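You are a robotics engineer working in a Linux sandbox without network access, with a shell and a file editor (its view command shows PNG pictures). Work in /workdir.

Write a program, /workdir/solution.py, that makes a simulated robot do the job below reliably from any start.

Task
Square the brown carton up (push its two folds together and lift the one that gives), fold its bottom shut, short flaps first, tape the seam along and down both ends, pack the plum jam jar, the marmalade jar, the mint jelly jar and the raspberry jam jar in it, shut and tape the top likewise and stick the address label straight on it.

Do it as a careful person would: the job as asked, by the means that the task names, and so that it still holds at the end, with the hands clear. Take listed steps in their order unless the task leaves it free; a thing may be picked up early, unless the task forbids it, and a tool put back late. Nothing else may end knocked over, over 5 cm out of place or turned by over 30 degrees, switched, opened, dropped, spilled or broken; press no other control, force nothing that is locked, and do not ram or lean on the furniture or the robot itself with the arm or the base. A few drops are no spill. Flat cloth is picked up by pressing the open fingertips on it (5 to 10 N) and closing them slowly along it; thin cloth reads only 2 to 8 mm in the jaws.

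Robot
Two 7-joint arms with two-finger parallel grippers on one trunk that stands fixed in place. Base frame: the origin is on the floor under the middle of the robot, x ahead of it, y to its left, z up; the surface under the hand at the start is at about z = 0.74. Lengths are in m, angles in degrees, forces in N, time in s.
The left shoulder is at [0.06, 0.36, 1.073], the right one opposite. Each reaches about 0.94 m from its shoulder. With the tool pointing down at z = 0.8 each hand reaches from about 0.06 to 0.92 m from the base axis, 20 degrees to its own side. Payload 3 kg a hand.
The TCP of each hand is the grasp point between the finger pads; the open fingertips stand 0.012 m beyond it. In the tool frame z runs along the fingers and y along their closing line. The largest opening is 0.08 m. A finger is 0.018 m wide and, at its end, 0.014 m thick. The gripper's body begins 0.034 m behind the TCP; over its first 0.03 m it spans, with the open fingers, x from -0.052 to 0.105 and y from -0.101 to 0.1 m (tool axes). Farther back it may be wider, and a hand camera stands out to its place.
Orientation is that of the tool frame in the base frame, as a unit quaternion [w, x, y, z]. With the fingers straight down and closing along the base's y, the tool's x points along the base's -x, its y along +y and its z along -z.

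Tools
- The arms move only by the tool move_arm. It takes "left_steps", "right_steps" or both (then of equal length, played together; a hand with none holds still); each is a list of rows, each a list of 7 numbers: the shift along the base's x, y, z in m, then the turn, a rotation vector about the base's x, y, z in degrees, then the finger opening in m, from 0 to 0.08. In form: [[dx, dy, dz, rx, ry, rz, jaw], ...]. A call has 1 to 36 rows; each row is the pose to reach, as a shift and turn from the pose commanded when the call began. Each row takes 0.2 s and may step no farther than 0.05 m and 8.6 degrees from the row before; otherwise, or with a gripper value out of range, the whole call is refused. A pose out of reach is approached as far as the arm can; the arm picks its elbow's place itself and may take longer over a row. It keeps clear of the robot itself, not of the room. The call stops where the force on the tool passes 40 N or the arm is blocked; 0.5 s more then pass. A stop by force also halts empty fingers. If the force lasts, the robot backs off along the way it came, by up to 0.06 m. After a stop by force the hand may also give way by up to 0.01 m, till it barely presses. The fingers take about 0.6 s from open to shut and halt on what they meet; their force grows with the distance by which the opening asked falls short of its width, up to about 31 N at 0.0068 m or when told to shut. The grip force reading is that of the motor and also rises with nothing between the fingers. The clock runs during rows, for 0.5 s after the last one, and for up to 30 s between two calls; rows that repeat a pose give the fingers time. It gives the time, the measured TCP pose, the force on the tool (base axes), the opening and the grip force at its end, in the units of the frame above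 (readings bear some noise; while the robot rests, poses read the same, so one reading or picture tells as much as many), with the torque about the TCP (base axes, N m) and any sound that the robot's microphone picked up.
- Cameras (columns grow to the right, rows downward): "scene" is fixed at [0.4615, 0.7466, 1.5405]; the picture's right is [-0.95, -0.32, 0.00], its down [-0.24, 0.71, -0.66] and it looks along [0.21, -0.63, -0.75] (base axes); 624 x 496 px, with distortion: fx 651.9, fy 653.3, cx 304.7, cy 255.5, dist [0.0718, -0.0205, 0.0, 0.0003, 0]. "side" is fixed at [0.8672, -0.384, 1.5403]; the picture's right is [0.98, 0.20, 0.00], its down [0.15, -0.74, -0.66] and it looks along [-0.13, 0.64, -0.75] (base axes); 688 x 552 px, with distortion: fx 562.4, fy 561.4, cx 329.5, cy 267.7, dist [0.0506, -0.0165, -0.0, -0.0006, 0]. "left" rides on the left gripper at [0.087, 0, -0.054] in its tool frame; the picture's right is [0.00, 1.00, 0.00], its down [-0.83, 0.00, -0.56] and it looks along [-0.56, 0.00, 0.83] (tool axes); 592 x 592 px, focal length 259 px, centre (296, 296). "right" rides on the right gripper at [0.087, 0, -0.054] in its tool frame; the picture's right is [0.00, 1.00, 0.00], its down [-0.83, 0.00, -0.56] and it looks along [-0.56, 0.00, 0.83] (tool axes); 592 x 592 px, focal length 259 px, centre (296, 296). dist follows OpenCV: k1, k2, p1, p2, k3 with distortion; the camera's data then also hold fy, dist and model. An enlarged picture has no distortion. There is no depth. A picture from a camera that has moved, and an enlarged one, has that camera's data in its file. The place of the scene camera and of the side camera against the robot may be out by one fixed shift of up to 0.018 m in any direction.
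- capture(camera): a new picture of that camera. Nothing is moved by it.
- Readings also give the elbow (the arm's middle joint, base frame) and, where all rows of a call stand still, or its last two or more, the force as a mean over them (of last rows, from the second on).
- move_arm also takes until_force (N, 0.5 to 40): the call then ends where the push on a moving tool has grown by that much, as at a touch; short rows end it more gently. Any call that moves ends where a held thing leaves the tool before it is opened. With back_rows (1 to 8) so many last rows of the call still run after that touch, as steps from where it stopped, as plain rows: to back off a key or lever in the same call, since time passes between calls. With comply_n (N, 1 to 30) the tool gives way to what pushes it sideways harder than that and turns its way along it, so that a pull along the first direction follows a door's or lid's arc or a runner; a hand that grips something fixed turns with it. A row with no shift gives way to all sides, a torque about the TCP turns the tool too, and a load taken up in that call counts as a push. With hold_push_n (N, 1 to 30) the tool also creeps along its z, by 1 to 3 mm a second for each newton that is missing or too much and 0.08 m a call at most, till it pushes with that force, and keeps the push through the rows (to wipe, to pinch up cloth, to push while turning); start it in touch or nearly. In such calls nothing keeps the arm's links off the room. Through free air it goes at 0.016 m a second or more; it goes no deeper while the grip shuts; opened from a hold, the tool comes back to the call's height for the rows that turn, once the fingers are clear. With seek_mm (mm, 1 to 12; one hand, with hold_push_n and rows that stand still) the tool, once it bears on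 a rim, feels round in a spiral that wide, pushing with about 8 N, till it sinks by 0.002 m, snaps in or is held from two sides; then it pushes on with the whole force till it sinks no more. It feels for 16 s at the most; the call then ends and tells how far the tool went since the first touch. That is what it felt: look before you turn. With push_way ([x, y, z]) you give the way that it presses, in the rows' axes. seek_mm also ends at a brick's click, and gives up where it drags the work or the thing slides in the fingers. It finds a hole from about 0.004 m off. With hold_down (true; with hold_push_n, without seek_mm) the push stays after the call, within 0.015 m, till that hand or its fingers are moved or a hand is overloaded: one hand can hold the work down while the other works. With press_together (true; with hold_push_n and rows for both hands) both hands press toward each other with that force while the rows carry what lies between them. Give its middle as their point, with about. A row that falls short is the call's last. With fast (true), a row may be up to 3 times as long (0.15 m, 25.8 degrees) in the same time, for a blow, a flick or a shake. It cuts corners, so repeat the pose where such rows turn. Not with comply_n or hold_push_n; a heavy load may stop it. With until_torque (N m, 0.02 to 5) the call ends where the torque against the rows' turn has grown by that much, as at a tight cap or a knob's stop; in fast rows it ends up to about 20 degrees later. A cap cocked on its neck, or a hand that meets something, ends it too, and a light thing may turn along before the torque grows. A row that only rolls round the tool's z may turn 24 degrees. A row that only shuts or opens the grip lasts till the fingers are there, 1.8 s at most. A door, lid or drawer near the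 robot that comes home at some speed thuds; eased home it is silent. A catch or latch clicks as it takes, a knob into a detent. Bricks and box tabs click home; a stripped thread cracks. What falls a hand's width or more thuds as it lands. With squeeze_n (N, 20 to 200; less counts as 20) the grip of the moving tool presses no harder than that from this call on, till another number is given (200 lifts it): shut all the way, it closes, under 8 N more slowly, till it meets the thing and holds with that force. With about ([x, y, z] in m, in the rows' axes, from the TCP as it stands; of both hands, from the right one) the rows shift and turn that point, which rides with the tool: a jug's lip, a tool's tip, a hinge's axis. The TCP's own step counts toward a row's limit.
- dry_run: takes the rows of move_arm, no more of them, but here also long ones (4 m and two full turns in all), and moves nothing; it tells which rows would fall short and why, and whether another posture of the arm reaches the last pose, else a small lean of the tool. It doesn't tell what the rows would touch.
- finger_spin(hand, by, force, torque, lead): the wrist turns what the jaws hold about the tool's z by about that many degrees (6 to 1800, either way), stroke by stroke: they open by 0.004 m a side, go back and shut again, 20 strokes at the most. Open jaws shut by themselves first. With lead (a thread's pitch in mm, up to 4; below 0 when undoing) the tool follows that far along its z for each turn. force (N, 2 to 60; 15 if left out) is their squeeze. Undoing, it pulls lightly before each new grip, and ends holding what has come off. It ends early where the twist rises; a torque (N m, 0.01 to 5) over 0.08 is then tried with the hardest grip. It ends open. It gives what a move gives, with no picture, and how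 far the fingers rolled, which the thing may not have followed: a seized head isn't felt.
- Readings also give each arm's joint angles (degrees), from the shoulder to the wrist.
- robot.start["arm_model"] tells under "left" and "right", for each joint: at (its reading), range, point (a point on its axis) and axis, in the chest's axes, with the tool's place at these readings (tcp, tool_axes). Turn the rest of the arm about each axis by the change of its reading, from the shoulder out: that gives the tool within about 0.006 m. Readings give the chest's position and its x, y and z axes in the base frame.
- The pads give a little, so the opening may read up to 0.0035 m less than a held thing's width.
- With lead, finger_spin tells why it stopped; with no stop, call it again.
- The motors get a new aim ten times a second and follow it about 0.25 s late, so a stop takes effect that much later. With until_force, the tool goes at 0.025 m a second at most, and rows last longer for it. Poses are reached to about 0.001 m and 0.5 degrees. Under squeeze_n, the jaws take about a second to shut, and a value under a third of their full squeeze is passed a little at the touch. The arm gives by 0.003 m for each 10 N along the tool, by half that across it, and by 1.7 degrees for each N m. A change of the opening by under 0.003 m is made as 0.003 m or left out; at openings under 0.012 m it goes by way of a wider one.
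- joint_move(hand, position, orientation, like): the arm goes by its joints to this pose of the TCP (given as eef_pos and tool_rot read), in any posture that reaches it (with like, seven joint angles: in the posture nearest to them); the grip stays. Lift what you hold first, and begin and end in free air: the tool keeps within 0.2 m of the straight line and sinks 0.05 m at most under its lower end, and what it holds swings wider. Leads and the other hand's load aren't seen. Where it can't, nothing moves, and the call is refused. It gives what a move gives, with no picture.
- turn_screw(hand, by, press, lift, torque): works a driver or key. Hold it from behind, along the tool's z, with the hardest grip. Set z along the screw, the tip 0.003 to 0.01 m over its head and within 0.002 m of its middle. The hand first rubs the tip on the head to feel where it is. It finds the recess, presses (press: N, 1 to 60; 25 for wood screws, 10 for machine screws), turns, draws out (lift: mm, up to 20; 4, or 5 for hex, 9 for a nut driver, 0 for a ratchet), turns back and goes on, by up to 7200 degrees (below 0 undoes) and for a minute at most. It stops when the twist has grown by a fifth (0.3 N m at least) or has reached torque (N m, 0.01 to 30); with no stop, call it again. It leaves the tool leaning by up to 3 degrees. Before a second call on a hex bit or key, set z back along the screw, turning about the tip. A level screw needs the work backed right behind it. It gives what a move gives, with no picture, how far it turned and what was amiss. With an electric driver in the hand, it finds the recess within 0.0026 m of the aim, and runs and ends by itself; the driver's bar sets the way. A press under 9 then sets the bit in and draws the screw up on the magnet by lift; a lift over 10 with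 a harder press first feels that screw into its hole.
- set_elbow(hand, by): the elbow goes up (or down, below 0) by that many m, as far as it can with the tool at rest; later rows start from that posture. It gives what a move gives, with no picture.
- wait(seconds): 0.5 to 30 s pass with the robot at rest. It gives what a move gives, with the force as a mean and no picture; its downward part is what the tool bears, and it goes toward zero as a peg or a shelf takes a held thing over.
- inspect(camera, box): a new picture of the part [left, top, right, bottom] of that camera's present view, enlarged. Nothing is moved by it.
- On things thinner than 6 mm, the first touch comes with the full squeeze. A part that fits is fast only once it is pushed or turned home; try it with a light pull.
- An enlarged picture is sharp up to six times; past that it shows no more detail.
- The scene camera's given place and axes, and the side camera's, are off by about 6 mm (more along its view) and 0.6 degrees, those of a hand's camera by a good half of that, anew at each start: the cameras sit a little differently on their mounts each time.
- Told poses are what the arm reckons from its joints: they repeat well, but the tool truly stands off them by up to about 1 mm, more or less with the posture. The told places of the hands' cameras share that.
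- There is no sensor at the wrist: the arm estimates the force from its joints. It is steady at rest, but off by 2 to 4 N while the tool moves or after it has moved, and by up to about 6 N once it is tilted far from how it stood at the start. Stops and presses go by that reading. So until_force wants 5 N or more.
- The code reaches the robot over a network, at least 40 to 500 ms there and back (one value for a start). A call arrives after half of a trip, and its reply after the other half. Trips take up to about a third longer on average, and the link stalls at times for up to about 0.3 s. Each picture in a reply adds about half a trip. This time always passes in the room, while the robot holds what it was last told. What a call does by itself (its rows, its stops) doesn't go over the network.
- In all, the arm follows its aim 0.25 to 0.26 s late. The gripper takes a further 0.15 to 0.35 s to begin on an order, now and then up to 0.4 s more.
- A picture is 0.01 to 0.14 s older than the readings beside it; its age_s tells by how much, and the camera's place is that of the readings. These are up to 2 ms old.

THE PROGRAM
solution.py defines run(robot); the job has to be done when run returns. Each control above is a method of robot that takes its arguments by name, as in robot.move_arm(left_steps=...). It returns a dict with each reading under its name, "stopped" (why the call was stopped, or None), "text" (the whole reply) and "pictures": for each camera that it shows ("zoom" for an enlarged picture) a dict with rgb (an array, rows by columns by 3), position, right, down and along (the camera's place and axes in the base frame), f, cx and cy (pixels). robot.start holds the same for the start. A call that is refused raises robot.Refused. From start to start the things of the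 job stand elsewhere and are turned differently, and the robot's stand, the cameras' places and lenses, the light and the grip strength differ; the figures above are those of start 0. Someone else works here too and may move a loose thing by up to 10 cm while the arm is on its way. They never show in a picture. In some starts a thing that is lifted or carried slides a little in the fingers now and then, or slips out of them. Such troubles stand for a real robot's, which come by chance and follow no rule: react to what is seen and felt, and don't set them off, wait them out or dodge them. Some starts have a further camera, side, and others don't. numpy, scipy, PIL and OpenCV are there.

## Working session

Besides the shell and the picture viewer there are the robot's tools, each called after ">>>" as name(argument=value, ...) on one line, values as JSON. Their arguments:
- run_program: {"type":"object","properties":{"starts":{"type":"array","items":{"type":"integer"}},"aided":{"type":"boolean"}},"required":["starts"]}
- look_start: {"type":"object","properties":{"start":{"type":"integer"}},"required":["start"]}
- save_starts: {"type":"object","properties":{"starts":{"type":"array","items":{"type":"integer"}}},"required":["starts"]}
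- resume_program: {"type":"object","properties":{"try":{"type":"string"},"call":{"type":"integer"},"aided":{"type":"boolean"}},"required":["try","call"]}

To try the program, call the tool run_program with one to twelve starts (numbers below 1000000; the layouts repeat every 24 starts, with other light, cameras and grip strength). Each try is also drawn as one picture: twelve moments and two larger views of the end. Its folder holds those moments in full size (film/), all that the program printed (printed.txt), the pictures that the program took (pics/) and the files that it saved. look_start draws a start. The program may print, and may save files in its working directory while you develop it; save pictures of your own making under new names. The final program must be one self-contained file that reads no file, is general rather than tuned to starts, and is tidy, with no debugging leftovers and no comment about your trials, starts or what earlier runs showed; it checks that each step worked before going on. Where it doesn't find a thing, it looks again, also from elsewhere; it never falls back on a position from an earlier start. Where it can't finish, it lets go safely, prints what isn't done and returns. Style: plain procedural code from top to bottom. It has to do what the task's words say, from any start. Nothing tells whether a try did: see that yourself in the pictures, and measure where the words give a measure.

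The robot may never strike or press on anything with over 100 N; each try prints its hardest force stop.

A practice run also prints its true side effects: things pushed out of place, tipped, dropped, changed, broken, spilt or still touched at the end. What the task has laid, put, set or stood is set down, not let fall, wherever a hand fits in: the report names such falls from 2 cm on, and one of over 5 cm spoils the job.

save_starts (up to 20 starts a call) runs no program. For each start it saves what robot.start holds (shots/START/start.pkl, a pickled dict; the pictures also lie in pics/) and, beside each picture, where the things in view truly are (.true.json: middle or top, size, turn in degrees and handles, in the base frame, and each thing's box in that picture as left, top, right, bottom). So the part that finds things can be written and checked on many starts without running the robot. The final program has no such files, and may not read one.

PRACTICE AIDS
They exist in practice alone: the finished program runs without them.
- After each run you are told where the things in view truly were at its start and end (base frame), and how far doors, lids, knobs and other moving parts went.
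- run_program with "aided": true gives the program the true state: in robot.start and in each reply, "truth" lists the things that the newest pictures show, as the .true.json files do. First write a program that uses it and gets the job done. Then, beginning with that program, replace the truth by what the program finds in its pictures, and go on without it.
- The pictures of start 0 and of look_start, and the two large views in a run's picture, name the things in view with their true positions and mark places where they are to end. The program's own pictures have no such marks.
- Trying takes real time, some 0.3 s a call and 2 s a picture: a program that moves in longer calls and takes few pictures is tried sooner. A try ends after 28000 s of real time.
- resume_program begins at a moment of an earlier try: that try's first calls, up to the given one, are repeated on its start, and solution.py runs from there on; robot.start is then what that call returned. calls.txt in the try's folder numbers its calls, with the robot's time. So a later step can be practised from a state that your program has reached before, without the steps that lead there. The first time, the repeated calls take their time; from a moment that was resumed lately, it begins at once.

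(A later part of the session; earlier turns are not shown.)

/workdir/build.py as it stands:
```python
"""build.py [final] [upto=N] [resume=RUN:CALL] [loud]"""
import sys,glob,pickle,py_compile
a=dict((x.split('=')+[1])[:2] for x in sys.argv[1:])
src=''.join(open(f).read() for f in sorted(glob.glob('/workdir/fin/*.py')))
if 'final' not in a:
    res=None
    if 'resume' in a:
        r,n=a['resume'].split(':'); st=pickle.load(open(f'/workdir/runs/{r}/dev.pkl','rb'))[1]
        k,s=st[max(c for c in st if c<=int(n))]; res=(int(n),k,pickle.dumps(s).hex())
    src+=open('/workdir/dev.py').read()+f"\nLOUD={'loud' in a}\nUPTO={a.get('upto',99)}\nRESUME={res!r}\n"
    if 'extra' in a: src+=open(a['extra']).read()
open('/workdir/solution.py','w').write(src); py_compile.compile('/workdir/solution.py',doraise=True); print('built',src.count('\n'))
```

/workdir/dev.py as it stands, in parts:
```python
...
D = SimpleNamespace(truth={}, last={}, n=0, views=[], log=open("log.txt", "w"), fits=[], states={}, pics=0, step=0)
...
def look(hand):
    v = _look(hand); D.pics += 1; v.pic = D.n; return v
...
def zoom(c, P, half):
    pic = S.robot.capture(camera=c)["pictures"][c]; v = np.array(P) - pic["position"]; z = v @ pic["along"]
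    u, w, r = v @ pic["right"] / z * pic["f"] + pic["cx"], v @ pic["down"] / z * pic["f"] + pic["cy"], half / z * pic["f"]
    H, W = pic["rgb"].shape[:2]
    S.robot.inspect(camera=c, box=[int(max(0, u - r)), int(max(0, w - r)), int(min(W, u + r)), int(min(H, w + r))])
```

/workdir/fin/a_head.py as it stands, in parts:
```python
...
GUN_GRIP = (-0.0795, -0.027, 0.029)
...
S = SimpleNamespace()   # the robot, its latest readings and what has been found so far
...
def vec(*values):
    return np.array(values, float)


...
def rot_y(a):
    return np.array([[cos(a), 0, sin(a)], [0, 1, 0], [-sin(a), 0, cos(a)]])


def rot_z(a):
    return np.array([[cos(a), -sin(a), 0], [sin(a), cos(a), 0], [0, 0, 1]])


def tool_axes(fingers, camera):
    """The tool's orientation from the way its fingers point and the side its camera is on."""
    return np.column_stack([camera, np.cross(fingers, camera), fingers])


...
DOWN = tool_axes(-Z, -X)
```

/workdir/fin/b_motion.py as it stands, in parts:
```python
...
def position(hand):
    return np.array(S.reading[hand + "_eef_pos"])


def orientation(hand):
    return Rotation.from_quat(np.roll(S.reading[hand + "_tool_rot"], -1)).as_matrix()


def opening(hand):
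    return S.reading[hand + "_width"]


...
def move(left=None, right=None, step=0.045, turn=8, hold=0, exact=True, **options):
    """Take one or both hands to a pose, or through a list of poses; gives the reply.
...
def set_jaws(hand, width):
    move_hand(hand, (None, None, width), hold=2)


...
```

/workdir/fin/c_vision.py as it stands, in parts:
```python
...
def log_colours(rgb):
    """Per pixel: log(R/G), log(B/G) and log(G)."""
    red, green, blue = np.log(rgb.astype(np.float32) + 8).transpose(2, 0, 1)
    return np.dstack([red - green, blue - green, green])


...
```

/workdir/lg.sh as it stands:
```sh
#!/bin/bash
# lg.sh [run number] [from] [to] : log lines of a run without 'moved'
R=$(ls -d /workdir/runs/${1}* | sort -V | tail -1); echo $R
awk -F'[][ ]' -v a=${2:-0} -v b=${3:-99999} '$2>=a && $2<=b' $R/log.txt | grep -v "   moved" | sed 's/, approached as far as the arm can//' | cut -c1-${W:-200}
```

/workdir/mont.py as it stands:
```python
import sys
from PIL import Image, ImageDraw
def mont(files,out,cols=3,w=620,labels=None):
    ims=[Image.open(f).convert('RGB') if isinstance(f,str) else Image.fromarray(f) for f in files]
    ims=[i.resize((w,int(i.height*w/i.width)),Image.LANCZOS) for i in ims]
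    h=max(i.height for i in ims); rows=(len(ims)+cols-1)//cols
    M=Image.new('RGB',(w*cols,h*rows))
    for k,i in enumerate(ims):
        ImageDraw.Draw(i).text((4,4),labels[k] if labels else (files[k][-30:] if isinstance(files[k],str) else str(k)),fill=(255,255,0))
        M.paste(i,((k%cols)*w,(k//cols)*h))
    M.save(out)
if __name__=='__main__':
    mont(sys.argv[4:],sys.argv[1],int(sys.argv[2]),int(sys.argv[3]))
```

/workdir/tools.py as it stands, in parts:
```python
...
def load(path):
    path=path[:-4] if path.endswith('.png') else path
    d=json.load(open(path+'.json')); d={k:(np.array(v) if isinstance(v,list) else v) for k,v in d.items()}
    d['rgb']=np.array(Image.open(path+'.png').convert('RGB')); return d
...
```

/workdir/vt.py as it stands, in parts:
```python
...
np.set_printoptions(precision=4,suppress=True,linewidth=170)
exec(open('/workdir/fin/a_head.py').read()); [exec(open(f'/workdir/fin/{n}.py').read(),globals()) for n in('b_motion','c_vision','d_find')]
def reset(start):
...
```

View /workdir/runs/067_start0/film.png

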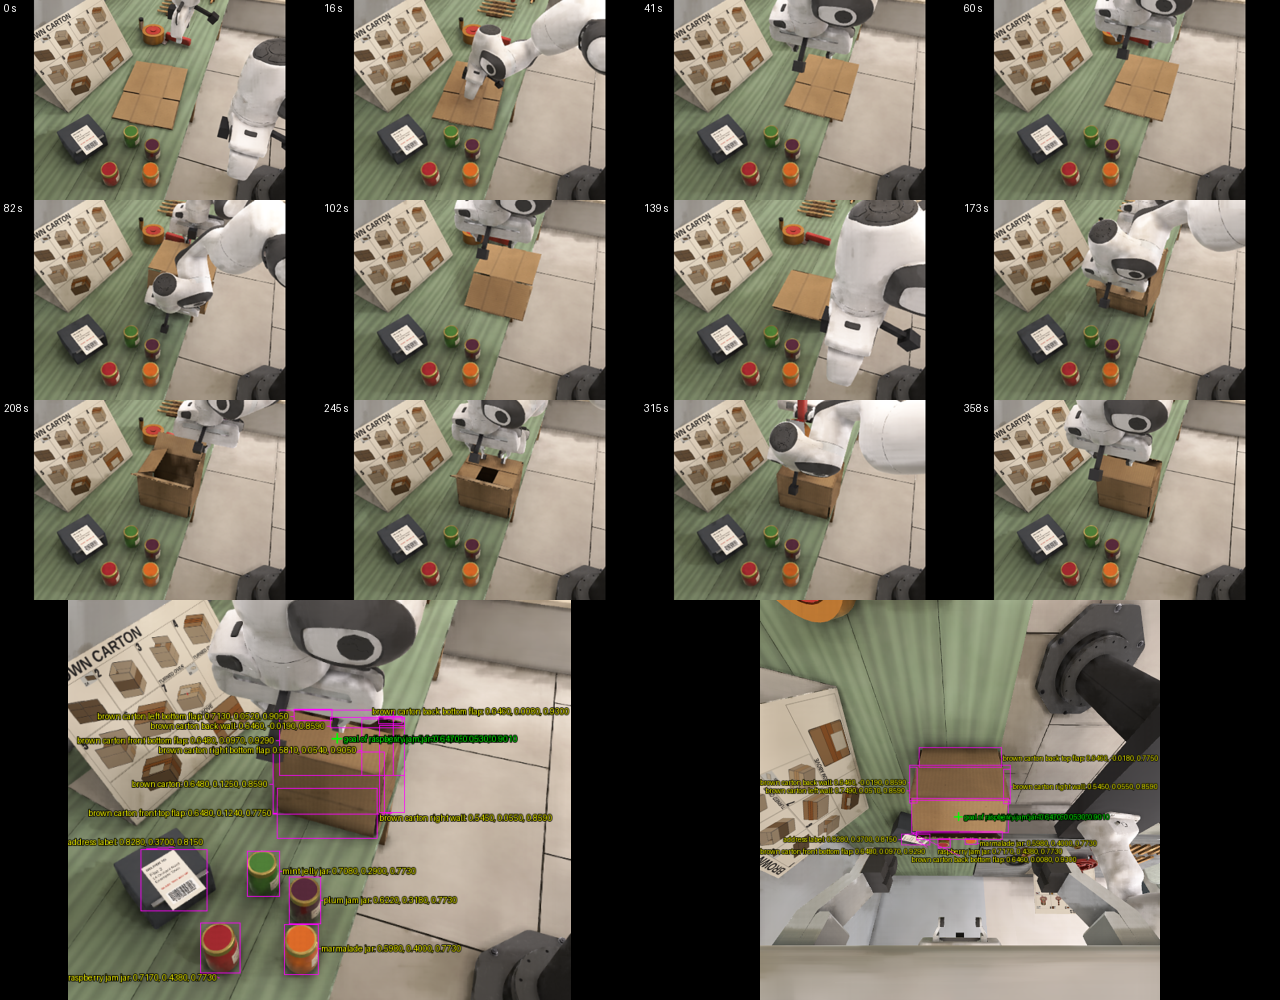

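```bash
cd /workdir; cat > x1.py <<'EOF'
def gun_state(tag):
    t = D.last.get("red tape gun") or D.truth["red tape gun"]
    print(tag, t["centre"], t["yaw"], t["tilt"], "tcp", position("right"), "w", opening("right"), "ff", S.reading["right_finger_force"], "T", np.round(S.reading["right_torque"], 2))
def experiment():
    x, y, turn = S.places["tape gun"]
    def grip(h, jaws, ahead=0.0, tilt=0.0, dz=0.0):
        return vec(x, y, S.table + h + dz) + rot_z(turn) @ (vec(*GUN_GRIP) + ahead * X), rot_z(turn) @ rot_y(tilt) @ DOWN, jaws
    for ahead, tilt in ((0, 0), (0.009, 0), (0.0, -17), (0.0, -19), (0.006, -17)):
        move(right=[grip(0.06, 0.05, ahead, tilt), grip(0.03, 0.05, ahead, tilt)])
        move(right=grip(0, 0.05, ahead, tilt), step=0.008, hold=1); gun_state(f"at {ahead} {tilt} F{np.round(S.reading['right_force'])}")
        set_jaws("right", 0); gun_state(" shut")
        move(right=grip(0.03, 0, ahead, tilt), step=0.01, hold=10); gun_state(" 3cm")
        move(right=grip(0.12, 0, ahead, tilt), hold=10); gun_state(" 12cm")
        if tilt == -19: zoom("side" if "side" in S.robot.start["pictures"] else "scene", position("right"), 0.2); look("right")
        move(right=grip(0.07, 0, ahead, tilt))
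        move(right=grip(0.0, 0, ahead, tilt), step=0.008, hold=1); gun_state(" down")
        set_jaws("right", 0.05)
EOF
python3 build.py resume=067_start0:125 extra=x1.py
```

```text
built 1423
```

>>> resume_program(try="067_start0", call=125, aided=true)

```text
start 0: the program crashed; ended at 372 s after 42 calls; force stops 0; side effects: jp carton back bottom is still touched; jp carton front bottom is still touched; picture: runs/068_start0/film.png
truly, at the start (base frame, m): brown carton middle [0.713, 0.109, 0.742], turned -85.0 degrees; plum jam jar middle [0.622, 0.318, 0.773], turned -85.0 degrees; brown carton inside top [0.671, 0.106, 0.813], turned -85.0 degrees; marmalade jar middle [0.598, 0.4, 0.773], turned -72.0 degrees; mint jelly jar middle [0.708, 0.29, 0.773], turned -81.0 degrees; raspberry jam jar middle [0.717, 0.438, 0.773], turned -62.0 degrees; address label middle [0.828, 0.37, 0.815], turned -121.0 degrees; brown carton back bottom flap middle [0.642, -0.037, 0.751], turned to 0.0 degrees (shut 90.0, open 0.0); brown carton right bottom flap middle [0.648, -0.067, 0.744], turned to -0.0 degrees (shut 90.0, open 0.0); brown carton back wall middle [0.725, -0.03, 0.751], turned to 178.0 degrees (shut 90.0, open 0.0); brown carton right wall middle [0.728, -0.06, 0.744], turned to 2.0 degrees (shut 90.0, open 0.0); brown carton front bottom flap middle [0.63, 0.102, 0.742], turned to 0.0 degrees (shut 90.0, open 0.0); brown carton left bottom flap middle [0.631, 0.132, 0.748], turned to 0.0 degrees (shut 90.0, open 0.0); brown carton left wall middle [0.711, 0.139, 0.748], turned to 2.0 degrees (shut 90.0, open 0.0); brown carton back top flap middle [0.809, -0.023, 0.751], turned to 0.0 degrees (shut 90.0, open 0.0);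 brown carton right top flap middle [0.807, -0.053, 0.744], turned to -0.0 degrees (shut 90.0, open 0.0)
truly, at the end (base frame, m): brown carton middle [0.646, 0.125, 0.859], turned 178.0 degrees; plum jam jar middle [0.622, 0.318, 0.773], turned -85.0 degrees; brown carton inside top [0.644, 0.054, 0.901], turned 178.0 degrees; marmalade jar middle [0.598, 0.4, 0.773], turned -72.0 degrees; mint jelly jar middle [0.708, 0.29, 0.773], turned -81.0 degrees; raspberry jam jar middle [0.717, 0.438, 0.773], turned -62.0 degrees; address label middle [0.828, 0.37, 0.815], turned -121.0 degrees; brown carton right bottom flap middle [0.577, 0.055, 0.903], turned to 89.6 degrees (shut 90.0, open 0.0); brown carton back bottom flap middle [0.64, 0.017, 0.908], turned to 88.1 degrees (shut 90.0, open 0.0); brown carton front bottom flap middle [0.645, 0.09, 0.908], turned to 88.3 degrees (shut 90.0, open 0.0); red tape gun middle [0.79, -0.329, 0.769], turned 11.0 degrees; brown carton right wall middle [0.541, 0.056, 0.859], turned to 88.6 degrees (shut 90.0, open 0.0); brown carton back wall middle [0.639, -0.018, 0.859], turned to 91.4 degrees (shut 90.0, open 0.0); brown carton left bottom flap middle [0.709, 0.052, 0.903], turned to 89.6 degrees (shut 90.0, open 0.0); brown carton right top flap middle [0.541, 0.056, 0.779], turned to 0.0 degrees (shut 90.0, open 0.0); brown carton left wall middle [0.745, 0.051, 0.859], turned to 88.6 degrees (shut 90.0, open 0.0)
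truly, parts that move: brown carton back bottom flap turns from 90 (shut) to 0 (open) degrees: 0 at the start, -89.2 to 90.3 on the way, 88.1 at the end; brown carton right bottom flap turns from 90 (shut) to 0 (open) degrees: -0 at the start, -0.4 to 111.7 on the way, 89.6 at the end; brown carton back wall turns from 90 (shut) to 0 (open) degrees: 178 at the start, 46.4 to 178 on the way, 91.4 at the end; brown carton right wall turns from 90 (shut) to 0 (open) degrees: 2 at the start, 2 to 133.6 on the way, 88.6 at the end; brown carton front bottom flap turns from 90 (shut) to 0 (open) degrees: 0 at the start, -88.8 to 90.3 on the way, 88.3 at the end; brown carton left bottom flap turns from 90 (shut) to 0 (open) degrees: 0 at the start, 0 to 113.3 on the way, 89.6 at the end; brown carton left wall turns from 90 (shut) to 0 (open) degrees: 2 at the start, 2 to 133.6 on the way, 88.6 at the end; brown carton back top flap turns from 90 (shut) to 0 (open) degrees: 0 at the start, -1.4 to 1.5 on the way, 0.7 at the end
]
 down [0.803, -0.314, 0.769] -10.0 0 tcp [ 0.762 -0.325  0.769] w 0.0218 ff 31.2 T [ 0.    0.61 -0.04]
at 0.0 -17 F[ 0. -1. -2.] [0.803, -0.314, 0.769] -10.0 0 tcp [ 0.754 -0.324  0.77 ] w 0.05 ff 0.0 T [0.07 0.07 0.04]
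 shut [0.803, -0.314, 0.769] -10.0 0 tcp [ 0.753 -0.323  0.769] w 0.0218 ff 31.3 T [ 0.05 -0.01  0.09]
 3cm [0.803, -0.314, 0.799] -10.0 0 tcp [ 0.753 -0.324  0.799] w 0.0218 ff 30.8 T [-0.03  0.45 -0.05]
 12cm [0.803, -0.314, 0.889] -10.0 1 tcp [ 0.753 -0.323  0.889] w 0.0218 ff 30.8 T [ 0.07  0.34 -0.07]
 down [0.803, -0.314, 0.77] -10.0 0 tcp [ 0.753 -0.323  0.77 ] w 0.0218 ff 31.5 T [-0.03  0.41  0.01]
at 0.0 -19 F[-1. -1. -2.] [0.804, -0.314, 0.769] -10.0 0 tcp [ 0.753 -0.323  0.77 ] w 0.05 ff 0.0 T [ 0.16 -0.07  0.15]
 shut [0.804, -0.314, 0.769] -10.0 0 tcp [ 0.753 -0.323  0.769] w 0.0218 ff 30.7 T [0.17 0.01 0.12]
 3cm [0.804, -0.314, 0.799] -10.0 0 tcp [ 0.752 -0.323  0.799] w 0.0218 ff 30.4 T [ 0.06  0.35 -0.03]
 12cm [0.804, -0.315, 0.889] -10.0 0 tcp [ 0.753 -0.324  0.89 ] w 0.0218 ff 31.0 T [-0.04  0.39  0.06]
 down [0.804, -0.314, 0.769] -10.0 0 tcp [ 0.753 -0.324  0.769] w 0.0218 ff 30.9 T [0.08 0.24 0.05]
at 0.006 -17 F[ 1. -0. -2.] [0.805, -0.314, 0.769] -10.0 0 tcp [ 0.759 -0.325  0.769] w 0.05 ff 0.0 T [0.07 0.11 0.03]
 shut [0.804, -0.314, 0.769] -10.0 0 tcp [ 0.759 -0.325  0.77 ] w 0.0218 ff 30.9 T [ 0.28  0.23 -0.06]
 3cm [0.804, -0.314, 0.798] -10.0 1 tcp [ 0.759 -0.324  0.8  ] w 0.0218 ff 30.8 T [ 0.11  0.41 -0.03]
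 12cm [0.804, -0.315, 0.887] -10.0 1 tcp [ 0.759 -0.325  0.889] w 0.0218 ff 30.9 T [-0.03  0.34  0.03]
[167] experiment:1422 stopped in row 4 (right hand): the held thing left the tool; the commanded pose is now the measured one
[167 372s] END
Traceback (most recent call last):
  File "solution.py", line 1395, in run
    try: experiment() if "experiment" in globals() else work(steps)
         ~~~~~~~~~~^^
  File "solution.py", line 1422, in experiment
    move(right=grip(0.0, 0, ahead, tilt), step=0.008, hold=1); gun_state(" down")
    ~~~~^^^^^^^^^^^^^^^^^^^^^^^^^^^^^^^^^^^^^^^^^^^^^^^^^^^^^
  File "solution.py", line 157, in move
    raise Failed(S.reading["stopped"])
<run_path>.Failed: stopped in row 4 (right hand): the held thing left the tool; the commanded pose is now the measured one
```

```bash
cd /workdir; head -14 runs/068_start0/printed.txt; ls runs/068_start0/pics | tail; python3 mont.py v/a.png 2 560 $(ls runs/068_start0/pics/*zoom.png runs/068_start0/pics/*right.png | tail -2); W=200 ./lg.sh 068 | tail -5
```

```text
at 0 0 F[ 1. -2. -1.] [0.801, -0.315, 0.769] -10.0 0 tcp [ 0.753 -0.323  0.769] w 0.0496 ff 0.1 T [0.2  0.08 0.04]
 shut [0.801, -0.314, 0.769] -10.0 0 tcp [ 0.752 -0.323  0.77 ] w 0.0218 ff 31.6 T [ 0.25 -0.17  0.08]
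 3cm [0.801, -0.314, 0.799] -10.0 0 tcp [ 0.752 -0.323  0.8  ] w 0.0218 ff 30.9 T [ 0.13  0.31 -0.04]
 12cm [0.799, -0.313, 0.873] -10.0 19 tcp [ 0.752 -0.323  0.889] w 0.0218 ff 31.1 T [ 0.02  0.36 -0.07]
 down [0.803, -0.314, 0.769] -10.0 0 tcp [ 0.753 -0.323  0.771] w 0.0218 ff 31.1 T [ 0.4   0.34 -0.04]
at 0.009 0 F[ 0. -1. -2.] [0.803, -0.314, 0.769] -10.0 0 tcp [ 0.762 -0.325  0.769] w 0.05 ff 0.1 T [0.12 0.11 0.03]
 shut [0.803, -0.314, 0.769] -10.0 0 tcp [ 0.762 -0.325  0.769] w 0.0218 ff 31.0 T [ 0.28 -0.06  0.02]
 3cm [0.803, -0.314, 0.799] -10.0 0 tcp [ 0.762 -0.325  0.799] w 0.0218 ff 31.0 T [ 0.05  0.37 -0.01]
 12cm [0.803, -0.314, 0.889] -10.0 0 tcp [ 0.762 -0.325  0.889] w 0.0218 ff 31.0 T [0.04 0.3  0.01]
 down [0.803, -0.314, 0.769] -10.0 0 tcp [ 0.762 -0.325  0.769] w 0.0218 ff 31.2 T [ 0.    0.61 -0.04]
at 0.0 -17 F[ 0. -1. -2.] [0.803, -0.314, 0.769] -10.0 0 tcp [ 0.754 -0.324  0.77 ] w 0.05 ff 0.0 T [0.07 0.07 0.04]
 shut [0.803, -0.314, 0.769] -10.0 0 tcp [ 0.753 -0.323  0.769] w 0.0218 ff 31.3 T [ 0.05 -0.01  0.09]
 3cm [0.803, -0.314, 0.799] -10.0 0 tcp [ 0.753 -0.324  0.799] w 0.0218 ff 30.8 T [-0.03  0.45 -0.05]
 12cm [0.803, -0.314, 0.889] -10.0 1 tcp [ 0.753 -0.323  0.889] w 0.0218 ff 30.8 T [ 0.07  0.34 -0.07]
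191_scene.json
191_scene.png
192_zoom.json
192_zoom.png
193_right.json
193_right.png
[164 362s] experiment:1418 r[ 0.759 -0.324  0.8  ] F[ 0 -1 -6] w0.0218
[165 366s] experiment:1419 r[ 0.759 -0.325  0.889] F[-1  0 -7] w0.0218
[166 369s] experiment:1421 r[ 0.759 -0.324  0.84 ] F[ 1 -2 -6] w0.0218
[167 370s] experiment:1422 r[ 0.759 -0.325  0.815] F[ 0 -1 -3] w0.0000 stopped in row 4 (right hand): the held thing left the tool; the commanded pose is now the measured one
[167 372s] END
```

View /workdir/v/a.png

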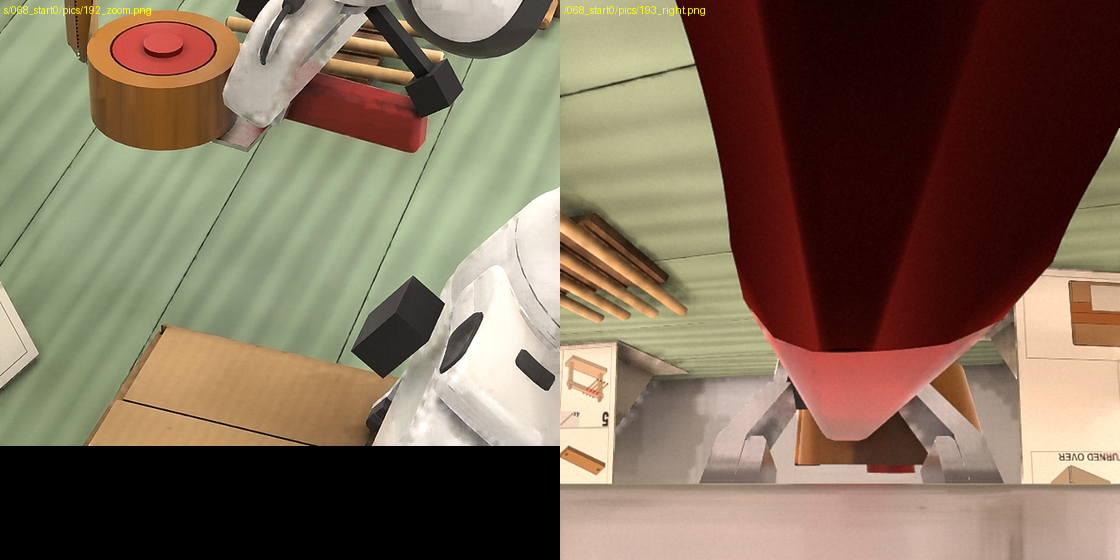

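```bash
cd /workdir
cat > x1.py <<'EOF'
def experiment():
    data = []
    try:
      for ahead, dz, turnit in ((0, 0, 1), (-0.006, 0, 0), (-0.012, 0, 1), (-0.022, 0, 0), (-0.035, 0, 0), (0, 0.006, 0), (0.005, 0, 0)):
        t = D.truth["red tape gun"] if data else None
        x, y, turn = S.places["tape gun"] if t is None else (*(t["centre"] + rot_z(t["yaw"]) @ vec(0.034, 0.0103, 0))[:2], t["yaw"])
        def grip(h, jaws):
            return vec(x, y, S.table + h + dz) + rot_z(turn) @ (vec(*GUN_GRIP) + ahead * X), rot_z(turn) @ rot_y(-19) @ DOWN, jaws
        move(right=grip(0.03, 0.05))
        move(right=grip(0, 0.05), step=0.008, hold=1)
        set_jaws("right", 0)
        def shot(tag): data.append((tag, ahead, dz, S.robot.capture(camera="right")["pictures"]["right"], position("right"), orientation("right"), D.truth["red tape gun"]))
        shot("table")
        if turnit:
            move(right=grip(0.2, 0)); shot("up")
            move(right=(vec(0.7, -0.22, 1.0), tool_axes(Y, Z) @ rot_y(-19))); shot("side")
            move(right=[grip(0.2, 0), grip(0.05, 0)]); move(right=grip(0, 0), step=0.008, hold=1)
        set_jaws("right", 0.05)
    finally: pickle.dump((data, S.mount, S.tint), open("data.pkl", "wb"))
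EOF
python3 build.py resume=067_start0:125 extra=x1.py
```

```text
built 1425
```

>>> resume_program(try="067_start0", call=125, aided=true)

```text
start 0: the program crashed; ended at 296 s after 5 calls; force stops 0; side effects: jp carton back bottom is still touched; jp carton front bottom is still touched; picture: runs/069_start0/film.png
truly, at the start (base frame, m): brown carton middle [0.713, 0.109, 0.742], turned -85.0 degrees; plum jam jar middle [0.622, 0.318, 0.773], turned -85.0 degrees; brown carton inside top [0.671, 0.106, 0.813], turned -85.0 degrees; marmalade jar middle [0.598, 0.4, 0.773], turned -72.0 degrees; mint jelly jar middle [0.708, 0.29, 0.773], turned -81.0 degrees; raspberry jam jar middle [0.717, 0.438, 0.773], turned -62.0 degrees; address label middle [0.828, 0.37, 0.815], turned -121.0 degrees; brown carton back bottom flap middle [0.642, -0.037, 0.751], turned to 0.0 degrees (shut 90.0, open 0.0); brown carton right bottom flap middle [0.648, -0.067, 0.744], turned to -0.0 degrees (shut 90.0, open 0.0); brown carton back wall middle [0.725, -0.03, 0.751], turned to 178.0 degrees (shut 90.0, open 0.0); brown carton right wall middle [0.728, -0.06, 0.744], turned to 2.0 degrees (shut 90.0, open 0.0); brown carton front bottom flap middle [0.63, 0.102, 0.742], turned to 0.0 degrees (shut 90.0, open 0.0); brown carton left bottom flap middle [0.631, 0.132, 0.748], turned to 0.0 degrees (shut 90.0, open 0.0); brown carton left wall middle [0.711, 0.139, 0.748], turned to 2.0 degrees (shut 90.0, open 0.0); brown carton back top flap middle [0.809, -0.023, 0.751], turned to 0.0 degrees (shut 90.0, open 0.0); brown carton right top flap middle [0.807, -0.053, 0.744], turned to -0.0 degrees (shut 90.0, open 0.0)
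truly, at the end (base frame, m): brown carton middle [0.646, 0.125, 0.859], turned 178.0 degrees; plum jam jar middle [0.622, 0.318, 0.773], turned -85.0 degrees; brown carton inside top [0.644, 0.054, 0.901], turned 178.0 degrees; marmalade jar middle [0.598, 0.4, 0.773], turned -72.0 degrees; mint jelly jar middle [0.708, 0.29, 0.773], turned -81.0 degrees; raspberry jam jar middle [0.717, 0.438, 0.773], turned -62.0 degrees; address label middle [0.828, 0.37, 0.815], turned -121.0 degrees; brown carton right bottom flap middle [0.577, 0.055, 0.903], turned to 89.6 degrees (shut 90.0, open 0.0); brown carton back bottom flap middle [0.64, 0.017, 0.908], turned to 88.1 degrees (shut 90.0, open 0.0); brown carton front bottom flap middle [0.645, 0.09, 0.908], turned to 88.3 degrees (shut 90.0, open 0.0); brown carton right wall middle [0.541, 0.056, 0.859], turned to 88.6 degrees (shut 90.0, open 0.0); brown carton back wall middle [0.639, -0.018, 0.859], turned to 91.4 degrees (shut 90.0, open 0.0); brown carton left bottom flap middle [0.709, 0.052, 0.903], turned to 89.6 degrees (shut 90.0, open 0.0); red tape gun middle [0.785, -0.331, 0.769], turned -32.0 degrees; brown carton right top flap middle [0.541, 0.056, 0.779], turned to 0.0 degrees (shut 90.0, open 0.0); brown carton left wall middle [0.745, 0.051, 0.859], turned to 88.6 degrees (shut 90.0, open 0.0)
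truly, parts that move: brown carton back bottom flap turns from 90 (shut) to 0 (open) degrees: 0 at the start, 0 to 90.3 on the way, 88.1 at the end; brown carton right bottom flap turns from 90 (shut) to 0 (open) degrees: -0 at the start, -0 to 90 on the way, 89.6 at the end; brown carton back wall turns from 90 (shut) to 0 (open) degrees: 178 at the start, 91.3 to 178 on the way, 91.4 at the end; brown carton right wall turns from 90 (shut) to 0 (open) degrees: 2 at the start, 2 to 88.7 on the way, 88.6 at the end; brown carton front bottom flap turns from 90 (shut) to 0 (open) degrees: 0 at the start, 0 to 90.3 on the way, 88.3 at the end; brown carton left bottom flap turns from 90 (shut) to 0 (open) degrees: 0 at the start, 0 to 90 on the way, 89.6 at the end; brown carton left wall turns from 90 (shut) to 0 (open) degrees: 2 at the start, 2 to 88.7 on the way, 88.6 at the end; brown carton back top flap turns from 90 (shut) to 0 (open) degrees: 0 at the start, 0 to 0 on the way, 0 at the end
[130] experiment:1421 stopped in row 4 (right hand): the held thing left the tool; the commanded pose is now the measured one
[130 296s] END
Traceback (most recent call last):
  File "solution.py", line 1395, in run
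    try: experiment() if "experiment" in globals() else work(steps)
         ~~~~~~~~~~^^
  File "solution.py", line 1421, in experiment
    move(right=grip(0.2, 0)); shot("up")
    ~~~~^^^^^^^^^^^^^^^^^^^^
  File "solution.py", line 157, in move
    raise Failed(S.reading["stopped"])
<run_path>.Failed: stopped in row 4 (right hand): the held thing left the tool; the commanded pose is now the measured one
```

```bash
cd /workdir; cat > x1.py <<'EOF'
def experiment():
    data = []
    try:
      for ahead, dz, tilt, turnit in ((0,0,0,0),(0,0,0,0),(0,0,0,0),(0,0,0,1),(0, 0, -19, 1), (-0.006, 0, -19, 0), (-0.012, 0, -19, 1), (-0.022, 0, -19, 0), (-0.035, 0, -19, 0), (0, 0.006, -19, 0), (0,0,-10,0), (-0.012,0,-10,0)):
        t = D.truth["red tape gun"] if data else None
        if t and t["tilt"] > 10: break
        x, y, turn = S.places["tape gun"] if t is None else (*(t["centre"] + rot_z(t["yaw"]) @ vec(0.034, 0.0103, 0))[:2], t["yaw"])
        def grip(h, jaws):
            return vec(x, y, S.table + h + dz) + rot_z(turn) @ (vec(*GUN_GRIP) + ahead * X), rot_z(turn) @ rot_y(tilt) @ DOWN, jaws
        move(right=grip(0.05, 0.05))
        move(right=grip(0, 0.05), step=0.008, hold=1)
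        set_jaws("right", 0)
        def shot(tag):
            data.append((tag, ahead, dz, tilt, S.robot.capture(camera="right")["pictures"]["right"], position("right"), orientation("right"), D.truth["red tape gun"])); print(tag, ahead, dz, tilt, D.truth["red tape gun"]["centre"], D.truth["red tape gun"]["tilt"])
        shot("table")
        try:
            if tilt == 0 or turnit:
                move(right=grip(0.03, 0), step=0.01); move(right=grip(0.2, 0)); shot("up")
                if turnit: move(right=(vec(0.7, -0.22, 1.0), tool_axes(Y, Z) @ rot_y(tilt))); shot("side"); move(right=grip(0.2, 0))
                move(right=grip(0.08, 0)); move(right=grip(0, 0), step=0.012, hold=1)
        except Failed: pass
        set_jaws("right", 0.05)
    finally: pickle.dump((data, S.mount, S.tint), open("data.pkl", "wb"))
EOF
python3 build.py resume=067_start0:125 extra=x1.py
```

```text
built 1429
```

>>> resume_program(try="067_start0", call=125, aided=true)

```text
start 0: the program ran to its end; ended at 442 s after 99 calls; force stops 0; side effects: jp carton back bottom is still touched; jp carton front bottom is still touched; picture: runs/070_start0/film.png
truly, at the start (base frame, m): brown carton middle [0.713, 0.109, 0.742], turned -85.0 degrees; plum jam jar middle [0.622, 0.318, 0.773], turned -85.0 degrees; brown carton inside top [0.671, 0.106, 0.813], turned -85.0 degrees; marmalade jar middle [0.598, 0.4, 0.773], turned -72.0 degrees; mint jelly jar middle [0.708, 0.29, 0.773], turned -81.0 degrees; raspberry jam jar middle [0.717, 0.438, 0.773], turned -62.0 degrees; address label middle [0.828, 0.37, 0.815], turned -121.0 degrees; brown carton back bottom flap middle [0.642, -0.037, 0.751], turned to 0.0 degrees (shut 90.0, open 0.0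); brown carton right bottom flap middle [0.648, -0.067, 0.744], turned to -0.0 degrees (shut 90.0, open 0.0); brown carton back wall middle [0.725, -0.03, 0.751], turned to 178.0 degrees (shut 90.0, open 0.0); brown carton right wall middle [0.728, -0.06, 0.744], turned to 2.0 degrees (shut 90.0, open 0.0); brown carton front bottom flap middle [0.63, 0.102, 0.742], turned to 0.0 degrees (shut 90.0, open 0.0); brown carton left bottom flap middle [0.631, 0.132, 0.748], turned to 0.0 degrees (shut 90.0, open 0.0); brown carton left wall middle [0.711, 0.139, 0.748], turned to 2.0 degrees (shut 90.0, open 0.0); brown carton back top flap middle [0.809, -0.023, 0.751], turned to 0.0 degrees (shut 90.0, open 0.0); brown carton right top flap middle [0.807, -0.053, 0.744], turned to -0.0 degrees (shut 90.0, open 0.0)
truly, at the end (base frame, m): brown carton middle [0.647, 0.125, 0.859], turned 178.0 degrees; plum jam jar middle [0.622, 0.318, 0.773], turned -85.0 degrees; brown carton inside top [0.645, 0.053, 0.901], turned 178.0 degrees; marmalade jar middle [0.598, 0.4, 0.773], turned -72.0 degrees; mint jelly jar middle [0.708, 0.29, 0.773], turned -81.0 degrees; raspberry jam jar middle [0.717, 0.438, 0.773], turned -62.0 degrees; address label middle [0.828, 0.37, 0.815], turned -121.0 degrees; brown carton right bottom flap middle [0.577, 0.054, 0.903], turned to 89.6 degrees (shut 90.0, open 0.0); brown carton back bottom flap middle [0.64, 0.017, 0.908], turned to 88.1 degrees (shut 90.0, open 0.0); brown carton front bottom flap middle [0.646, 0.089, 0.908], turned to 88.4 degrees (shut 90.0, open 0.0); brown carton right wall middle [0.541, 0.056, 0.859], turned to 88.6 degrees (shut 90.0, open 0.0); red tape gun middle [0.793, -0.283, 0.769], turned 13.0 degrees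; brown carton back wall middle [0.639, -0.019, 0.859], turned to 91.4 degrees (shut 90.0, open 0.0); brown carton left bottom flap middle [0.709, 0.052, 0.903], turned to 89.6 degrees (shut 90.0, open 0.0); brown carton right top flap middle [0.541, 0.056, 0.779], turned to 0.0 degrees (shut 90.0, open 0.0); brown carton left wall middle [0.745, 0.05, 0.859], turned to 88.6 degrees (shut 90.0, open 0.0)
truly, parts that move: brown carton back bottom flap turns from 90 (shut) to 0 (open) degrees: 0 at the start, 0 to 90.3 on the way, 88.1 at the end; brown carton right bottom flap turns from 90 (shut) to 0 (open) degrees: -0 at the start, -0 to 90 on the way, 89.6 at the end; brown carton back wall turns from 90 (shut) to 0 (open) degrees: 178 at the start, 91.3 to 178 on the way, 91.4 at the end; brown carton right wall turns from 90 (shut) to 0 (open) degrees: 2 at the start, 2 to 88.7 on the way, 88.6 at the end; brown carton front bottom flap turns from 90 (shut) to 0 (open) degrees: 0 at the start, 0 to 90.3 on the way, 88.4 at the end; brown carton left bottom flap turns from 90 (shut) to 0 (open) degrees: 0 at the start, 0 to 90 on the way, 89.6 at the end; brown carton left wall turns from 90 (shut) to 0 (open) degrees: 2 at the start, 2 to 88.7 on the way, 88.6 at the end; brown carton back top flap turns from 90 (shut) to 0 (open) degrees: 0 at the start, 0 to 0 on the way, 0 at the end
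table 0 0 0 [0.801, -0.314, 0.769] 0
up 0 0 0 [0.802, -0.314, 0.968] 1
[134] experiment:1426 stopped in row 5 (right hand): the held thing left the tool; the commanded pose is now the measured one
table 0 0 0 [0.79, -0.297, 0.769] 0
up 0 0 0 [0.788, -0.298, 0.953] 19
table 0 0 0 [0.791, -0.296, 0.769] 0
up 0 0 0 [0.791, -0.296, 0.969] 0
table 0 0 0 [0.792, -0.295, 0.769] 0
up 0 0 0 [0.789, -0.296, 0.953] 19
side 0 0 0 [0.716, -0.202, 0.957] 109
table 0 0 -19 [0.792, -0.294, 0.769] 0
up 0 0 -19 [0.792, -0.294, 0.969] 1
side 0 0 -19 [0.717, -0.219, 0.955] 90
table -0.006 0 -19 [0.792, -0.292, 0.769] 0
table -0.012 0 -19 [0.792, -0.291, 0.769] 0
up -0.012 0 -19 [0.789, -0.291, 0.946] 22
side -0.012 0 -19 [0.717, -0.199, 0.945] 111
table -0.022 0 -19 [0.793, -0.288, 0.769] 0
table -0.035 0 -19 [0.793, -0.287, 0.769] 0
table 0 0.006 -19 [0.792, -0.286, 0.769] 0
table 0 0 -10 [0.793, -0.285, 0.769] 0
table -0.012 0 -10 [0.793, -0.283, 0.769] 0
[224 442s] END
```

```bash
cd /workdir
grep -B3 "left the tool" runs/070_start0/log.txt | grep -v moved | cut -c1-150
cat > x1.py <<'EOF'
def experiment():
    data = []
    try:
      for ahead, dz, tilt in ((0.012,0,0),(0.006,0,0),(0.009,0,0),(0.009,0.004,0),(0.009,0,-17),(0.003,0,-17),(-0.003,0,-17)):
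        t = D.truth["red tape gun"] if data else None
        if t and t["tilt"] > 10: break
        x, y, turn = S.places["tape gun"] if t is None else (*(t["centre"] + rot_z(t["yaw"]) @ vec(0.034, 0.0103, 0))[:2], t["yaw"])
        def grip(h, jaws):
            return vec(x, y, S.table + h + dz) + rot_z(turn) @ (vec(*GUN_GRIP) + ahead * X), rot_z(turn) @ rot_y(tilt) @ DOWN, jaws
        move(right=grip(0.05, 0.05))
        move(right=grip(0, 0.05), step=0.008, hold=1)
        move(right=grip(0, 0), hold=6, squeeze_n=20)
        def shot(tag):
            data.append((tag, ahead, dz, tilt, S.robot.capture(camera="right")["pictures"]["right"], position("right"), orientation("right"), D.truth["red tape gun"]))
            t = D.truth["red tape gun"]; print(tag, ahead, dz, tilt, t["centre"], t["tilt"], t["foot_top_z"], opening("right"), S.reading["right_finger_force"], np.round(S.reading["right_force"]))
        shot("table")
        try:
            move(right=grip(0.1, 0), hold=4); shot("up")
            move(right=grip(0, 0), step=0.012, hold=1)
        except Failed: pass
        set_jaws("right", 0.05)
    finally: pickle.dump((data, S.mount, S.tint), open("data.pkl", "wb"))
EOF
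python3 build.py resume=067_start0:125 extra=x1.py
```

```text
[133 298s] experiment:1426 r[ 0.753 -0.323  0.85 ] F[ 0 -1 -6] w0.0218
[134 300s] experiment:1426 r[ 0.754 -0.323  0.804] F[ 1 -1 -1] w0.0000 stopped in row 5 (right hand): the held thing left the tool; the commanded pose
built 1428
```

>>> resume_program(try="067_start0", call=125, aided=true)

```text
start 0: the program ran to its end; ended at 388 s after 56 calls; force stops 0; side effects: jp carton back bottom is still touched; jp carton front bottom is still touched; picture: runs/071_start0/film.png
truly, at the start (base frame, m): brown carton middle [0.713, 0.109, 0.742], turned -85.0 degrees; plum jam jar middle [0.622, 0.318, 0.773], turned -85.0 degrees; brown carton inside top [0.671, 0.106, 0.813], turned -85.0 degrees; marmalade jar middle [0.598, 0.4, 0.773], turned -72.0 degrees; mint jelly jar middle [0.708, 0.29, 0.773], turned -81.0 degrees; raspberry jam jar middle [0.717, 0.438, 0.773], turned -62.0 degrees; address label middle [0.828, 0.37, 0.815], turned -121.0 degrees; brown carton back bottom flap middle [0.642, -0.037, 0.751], turned to 0.0 degrees (shut 90.0, open 0.0); brown carton right bottom flap middle [0.648, -0.067, 0.744], turned to -0.0 degrees (shut 90.0, open 0.0); brown carton back wall middle [0.725, -0.03, 0.751], turned to 178.0 degrees (shut 90.0, open 0.0); brown carton right wall middle [0.728, -0.06, 0.744], turned to 2.0 degrees (shut 90.0, open 0.0); brown carton front bottom flap middle [0.63, 0.102, 0.742], turned to 0.0 degrees (shut 90.0, open 0.0); brown carton left bottom flap middle [0.631, 0.132, 0.748], turned to 0.0 degrees (shut 90.0, open 0.0); brown carton left wall middle [0.711, 0.139, 0.748], turned to 2.0 degrees (shut 90.0, open 0.0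); brown carton back top flap middle [0.809, -0.023, 0.751], turned to 0.0 degrees (shut 90.0, open 0.0); brown carton right top flap middle [0.807, -0.053, 0.744], turned to -0.0 degrees (shut 90.0, open 0.0)
truly, at the end (base frame, m): brown carton middle [0.646, 0.125, 0.859], turned 178.0 degrees; plum jam jar middle [0.622, 0.318, 0.773], turned -85.0 degrees; brown carton inside top [0.644, 0.054, 0.901], turned 178.0 degrees; marmalade jar middle [0.598, 0.4, 0.773], turned -72.0 degrees; mint jelly jar middle [0.708, 0.29, 0.773], turned -81.0 degrees; raspberry jam jar middle [0.717, 0.438, 0.773], turned -62.0 degrees; address label middle [0.828, 0.37, 0.815], turned -121.0 degrees; brown carton right bottom flap middle [0.577, 0.055, 0.903], turned to 90.0 degrees (shut 90.0, open 0.0); brown carton back bottom flap middle [0.64, 0.017, 0.907], turned to 90.3 degrees (shut 90.0, open 0.0); brown carton front bottom flap middle [0.645, 0.09, 0.907], turned to 90.3 degrees (shut 90.0, open 0.0); red tape gun middle [0.805, -0.308, 0.769], turned -10.0 degrees; brown carton right wall middle [0.541, 0.056, 0.859], turned to 88.6 degrees (shut 90.0, open 0.0); brown carton back wall middle [0.639, -0.018, 0.859], turned to 91.4 degrees (shut 90.0, open 0.0); brown carton left bottom flap middle [0.709, 0.052, 0.903], turned to 90.0 degrees (shut 90.0, open 0.0); brown carton right top flap middle [0.541, 0.056, 0.779], turned to 0.0 degrees (shut 90.0, open 0.0); brown carton left wall middle [0.745, 0.051, 0.859], turned to 88.6 degrees (shut 90.0, open 0.0)
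truly, parts that move: brown carton back bottom flap turns from 90 (shut) to 0 (open) degrees: 0 at the start, 0 to 90.3 on the way, 90.3 at the end; brown carton right bottom flap turns from 90 (shut) to 0 (open) degrees: -0 at the start, -0 to 90 on the way, 90 at the end; brown carton back wall turns from 90 (shut) to 0 (open) degrees: 178 at the start, 91.3 to 178 on the way, 91.4 at the end; brown carton right wall turns from 90 (shut) to 0 (open) degrees: 2 at the start, 2 to 88.7 on the way, 88.6 at the end; brown carton front bottom flap turns from 90 (shut) to 0 (open) degrees: 0 at the start, 0 to 90.3 on the way, 90.3 at the end; brown carton left bottom flap turns from 90 (shut) to 0 (open) degrees: 0 at the start, 0 to 90 on the way, 90 at the end; brown carton left wall turns from 90 (shut) to 0 (open) degrees: 2 at the start, 2 to 88.7 on the way, 88.6 at the end; brown carton back top flap turns from 90 (shut) to 0 (open) degrees: 0 at the start, 0 to 0 on the way, 0 at the end
table 0.012 0 0 [0.801, -0.314, 0.769] 0 [0.74, 0.798] 0.0218 18.9 [ 1. -3.  0.]
up 0.012 0 0 [0.8, -0.314, 0.857] 19 [0.779, 0.935] 0.0218 18.3 [ 1.  0. -5.]
table 0.006 0 0 [0.802, -0.313, 0.769] 0 [0.74, 0.798] 0.0218 18.4 [ 1. -1. -1.]
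up 0.006 0 0 [0.801, -0.312, 0.855] 19 [0.778, 0.933] 0.0218 18.1 [ 0. -1. -6.]
table 0.009 0 0 [0.802, -0.312, 0.769] 0 [0.74, 0.798] 0.0218 18.2 [ 1. -0. -2.]
up 0.009 0 0 [0.801, -0.311, 0.857] 19 [0.779, 0.934] 0.0218 18.8 [ 0. -1. -5.]
table 0.009 0.004 0 [0.804, -0.311, 0.769] 0 [0.74, 0.798] 0.0218 18.3 [ 1.  0. -0.]
up 0.009 0.004 0 [0.801, -0.31, 0.855] 21 [0.772, 0.938] 0.0218 18.7 [ 1. -0. -6.]
table 0.009 0 -17 [0.805, -0.31, 0.769] 0 [0.74, 0.798] 0.0218 18.3 [ 2. -1. -2.]
up 0.009 0 -17 [0.805, -0.31, 0.868] 1 [0.837, 0.9] 0.0218 18.5 [ 0. -2. -7.]
table 0.003 0 -17 [0.805, -0.309, 0.769] 0 [0.74, 0.798] 0.0218 17.8 [ 1. -1. -3.]
up 0.003 0 -17 [0.805, -0.309, 0.869] 1 [0.838, 0.901] 0.0218 18.5 [-1. -2. -6.]
table -0.003 0 -17 [0.806, -0.308, 0.769] 0 [0.74, 0.798] 0.0218 18.9 [-1. -1. -2.]
up -0.003 0 -17 [0.805, -0.308, 0.868] 2 [0.834, 0.902] 0.0218 18.2 [ 0. -0. -6.]
[181 388s] END
```

```bash
cd /workdir; cat > t1.py <<'EOF'
import pickle, numpy as np, cv2
exec(open('fin/a_head.py').read()+open('fin/c_vision.py').read())
ims=[]
for r in ('070','071'):
    data,mount,tint=pickle.load(open(f'runs/{r}_start0/data.pkl','rb'))
    for tag,ahead,dz,tilt,pic,p,R,t in data:
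        if tilt==0: continue
        c=log_colours(pic['rgb'][400:512,280:312]).mean(axis=1)-tint['right']
        red=c[:,0]+c[:,1]
        drop=red[:-4]-red[4:]
        k=np.argmax(drop)
        print(r,tag,ahead,dz,tilt,t['tilt'],402+k,drop[k].round(2),red[::8].round(1))
        ims.append(cv2.putText(pic['rgb'][300:540,136:456].copy(),f'{tag} {ahead} {dz} {tilt}',(2,12),0,0.45,(255,255,0)))
while len(ims)%5: ims.append(ims[0]*0)
cv2.imwrite('v/a.png',np.vstack([np.hstack(ims[i:i+5]) for i in range(0,len(ims),5)])[...,::-1])
EOF
python3 t1.py
```

```text
070 table 0 0 -19 0 463 0.15 [ 0.6  0.5  0.5  0.5  0.4  0.4  0.3  0.1  0.  -0.1 -0.  -0.  -0.  -0. ]
070 up 0 0 -19 1 463 0.15 [ 0.5  0.5  0.5  0.4  0.4  0.3  0.2  0.2  0.1 -0.  -0.  -0.  -0.  -0. ]
070 side 0 0 -19 90 491 0.24 [ 0.4  0.4  0.4  0.4  0.3  0.3  0.2 -0.   0.   0.   0.   0.  -0.3 -0.3]
070 table -0.006 0 -19 0 465 0.23 [ 0.6  0.5  0.5  0.5  0.4  0.4  0.3  0.1  0.1 -0.1 -0.1 -0.1 -0.  -0. ]
070 table -0.012 0 -19 0 468 0.23 [ 0.6  0.5  0.5  0.5  0.4  0.4  0.3  0.2  0.2 -0.1 -0.1 -0.1 -0.  -0. ]
070 up -0.012 0 -19 22 509 0.18 [1.1 1.2 1.  1.  1.3 1.1 1.1 1.2 1.2 1.2 1.2 1.2 1.2 1.2]
070 side -0.012 0 -19 111 434 0.21 [1.2 1.2 1.1 1.  1.3 1.1 1.  1.1 1.1 1.2 1.2 1.2 1.2 1.1]
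070 table -0.022 0 -19 0 469 0.29 [ 0.6  0.5  0.5  0.5  0.4  0.4  0.3  0.2  0.2 -0.1 -0.1 -0.1 -0.  -0. ]
070 table -0.035 0 -19 0 470 0.34 [ 0.6  0.5  0.5  0.5  0.4  0.4  0.3  0.2  0.2 -0.1 -0.2 -0.1 -0.  -0. ]
070 table 0 0.006 -19 0 448 0.31 [ 0.5  0.5  0.4  0.4  0.3  0.2  0.1 -0.1 -0.1 -0.1  0.2 -0.  -0.  -0. ]
070 table 0 0 -10 0 475 0.36 [ 0.7  0.7  0.6  0.6  0.5  0.5  0.4  0.3  0.3  0.3 -0.1 -0.1 -0.1 -0.1]
070 table -0.012 0 -10 0 482 0.46 [ 0.7  0.7  0.6  0.6  0.6  0.5  0.4  0.3  0.2  0.3  0.3 -0.2 -0.2 -0.2]
071 table 0.009 0 -17 0 501 0.14 [ 0.6  0.6  0.5  0.5  0.5  0.4  0.3  0.2  0.1 -0.  -0.  -0.   0.  -0. ]
071 up 0.009 0 -17 1 465 0.1 [ 0.6  0.6  0.5  0.5  0.5  0.4  0.3  0.2  0.1  0.   0.   0.  -0.  -0. ]
071 table 0.003 0 -17 0 470 0.15 [ 0.6  0.6  0.5  0.5  0.5  0.4  0.3  0.2  0.1 -0.1 -0.  -0.  -0.  -0. ]
071 up 0.003 0 -17 1 467 0.11 [ 0.6  0.6  0.5  0.5  0.5  0.4  0.3  0.2  0.1 -0.  -0.  -0.   0.  -0. ]
071 table -0.003 0 -17 0 468 0.17 [ 0.6  0.6  0.5  0.5  0.4  0.4  0.2  0.2  0.1 -0.1 -0.1 -0.1 -0.  -0. ]
071 up -0.003 0 -17 2 466 0.18 [ 0.6  0.6  0.5  0.5  0.4  0.4  0.2  0.2  0.2 -0.1 -0.  -0.  -0.  -0. ]
```

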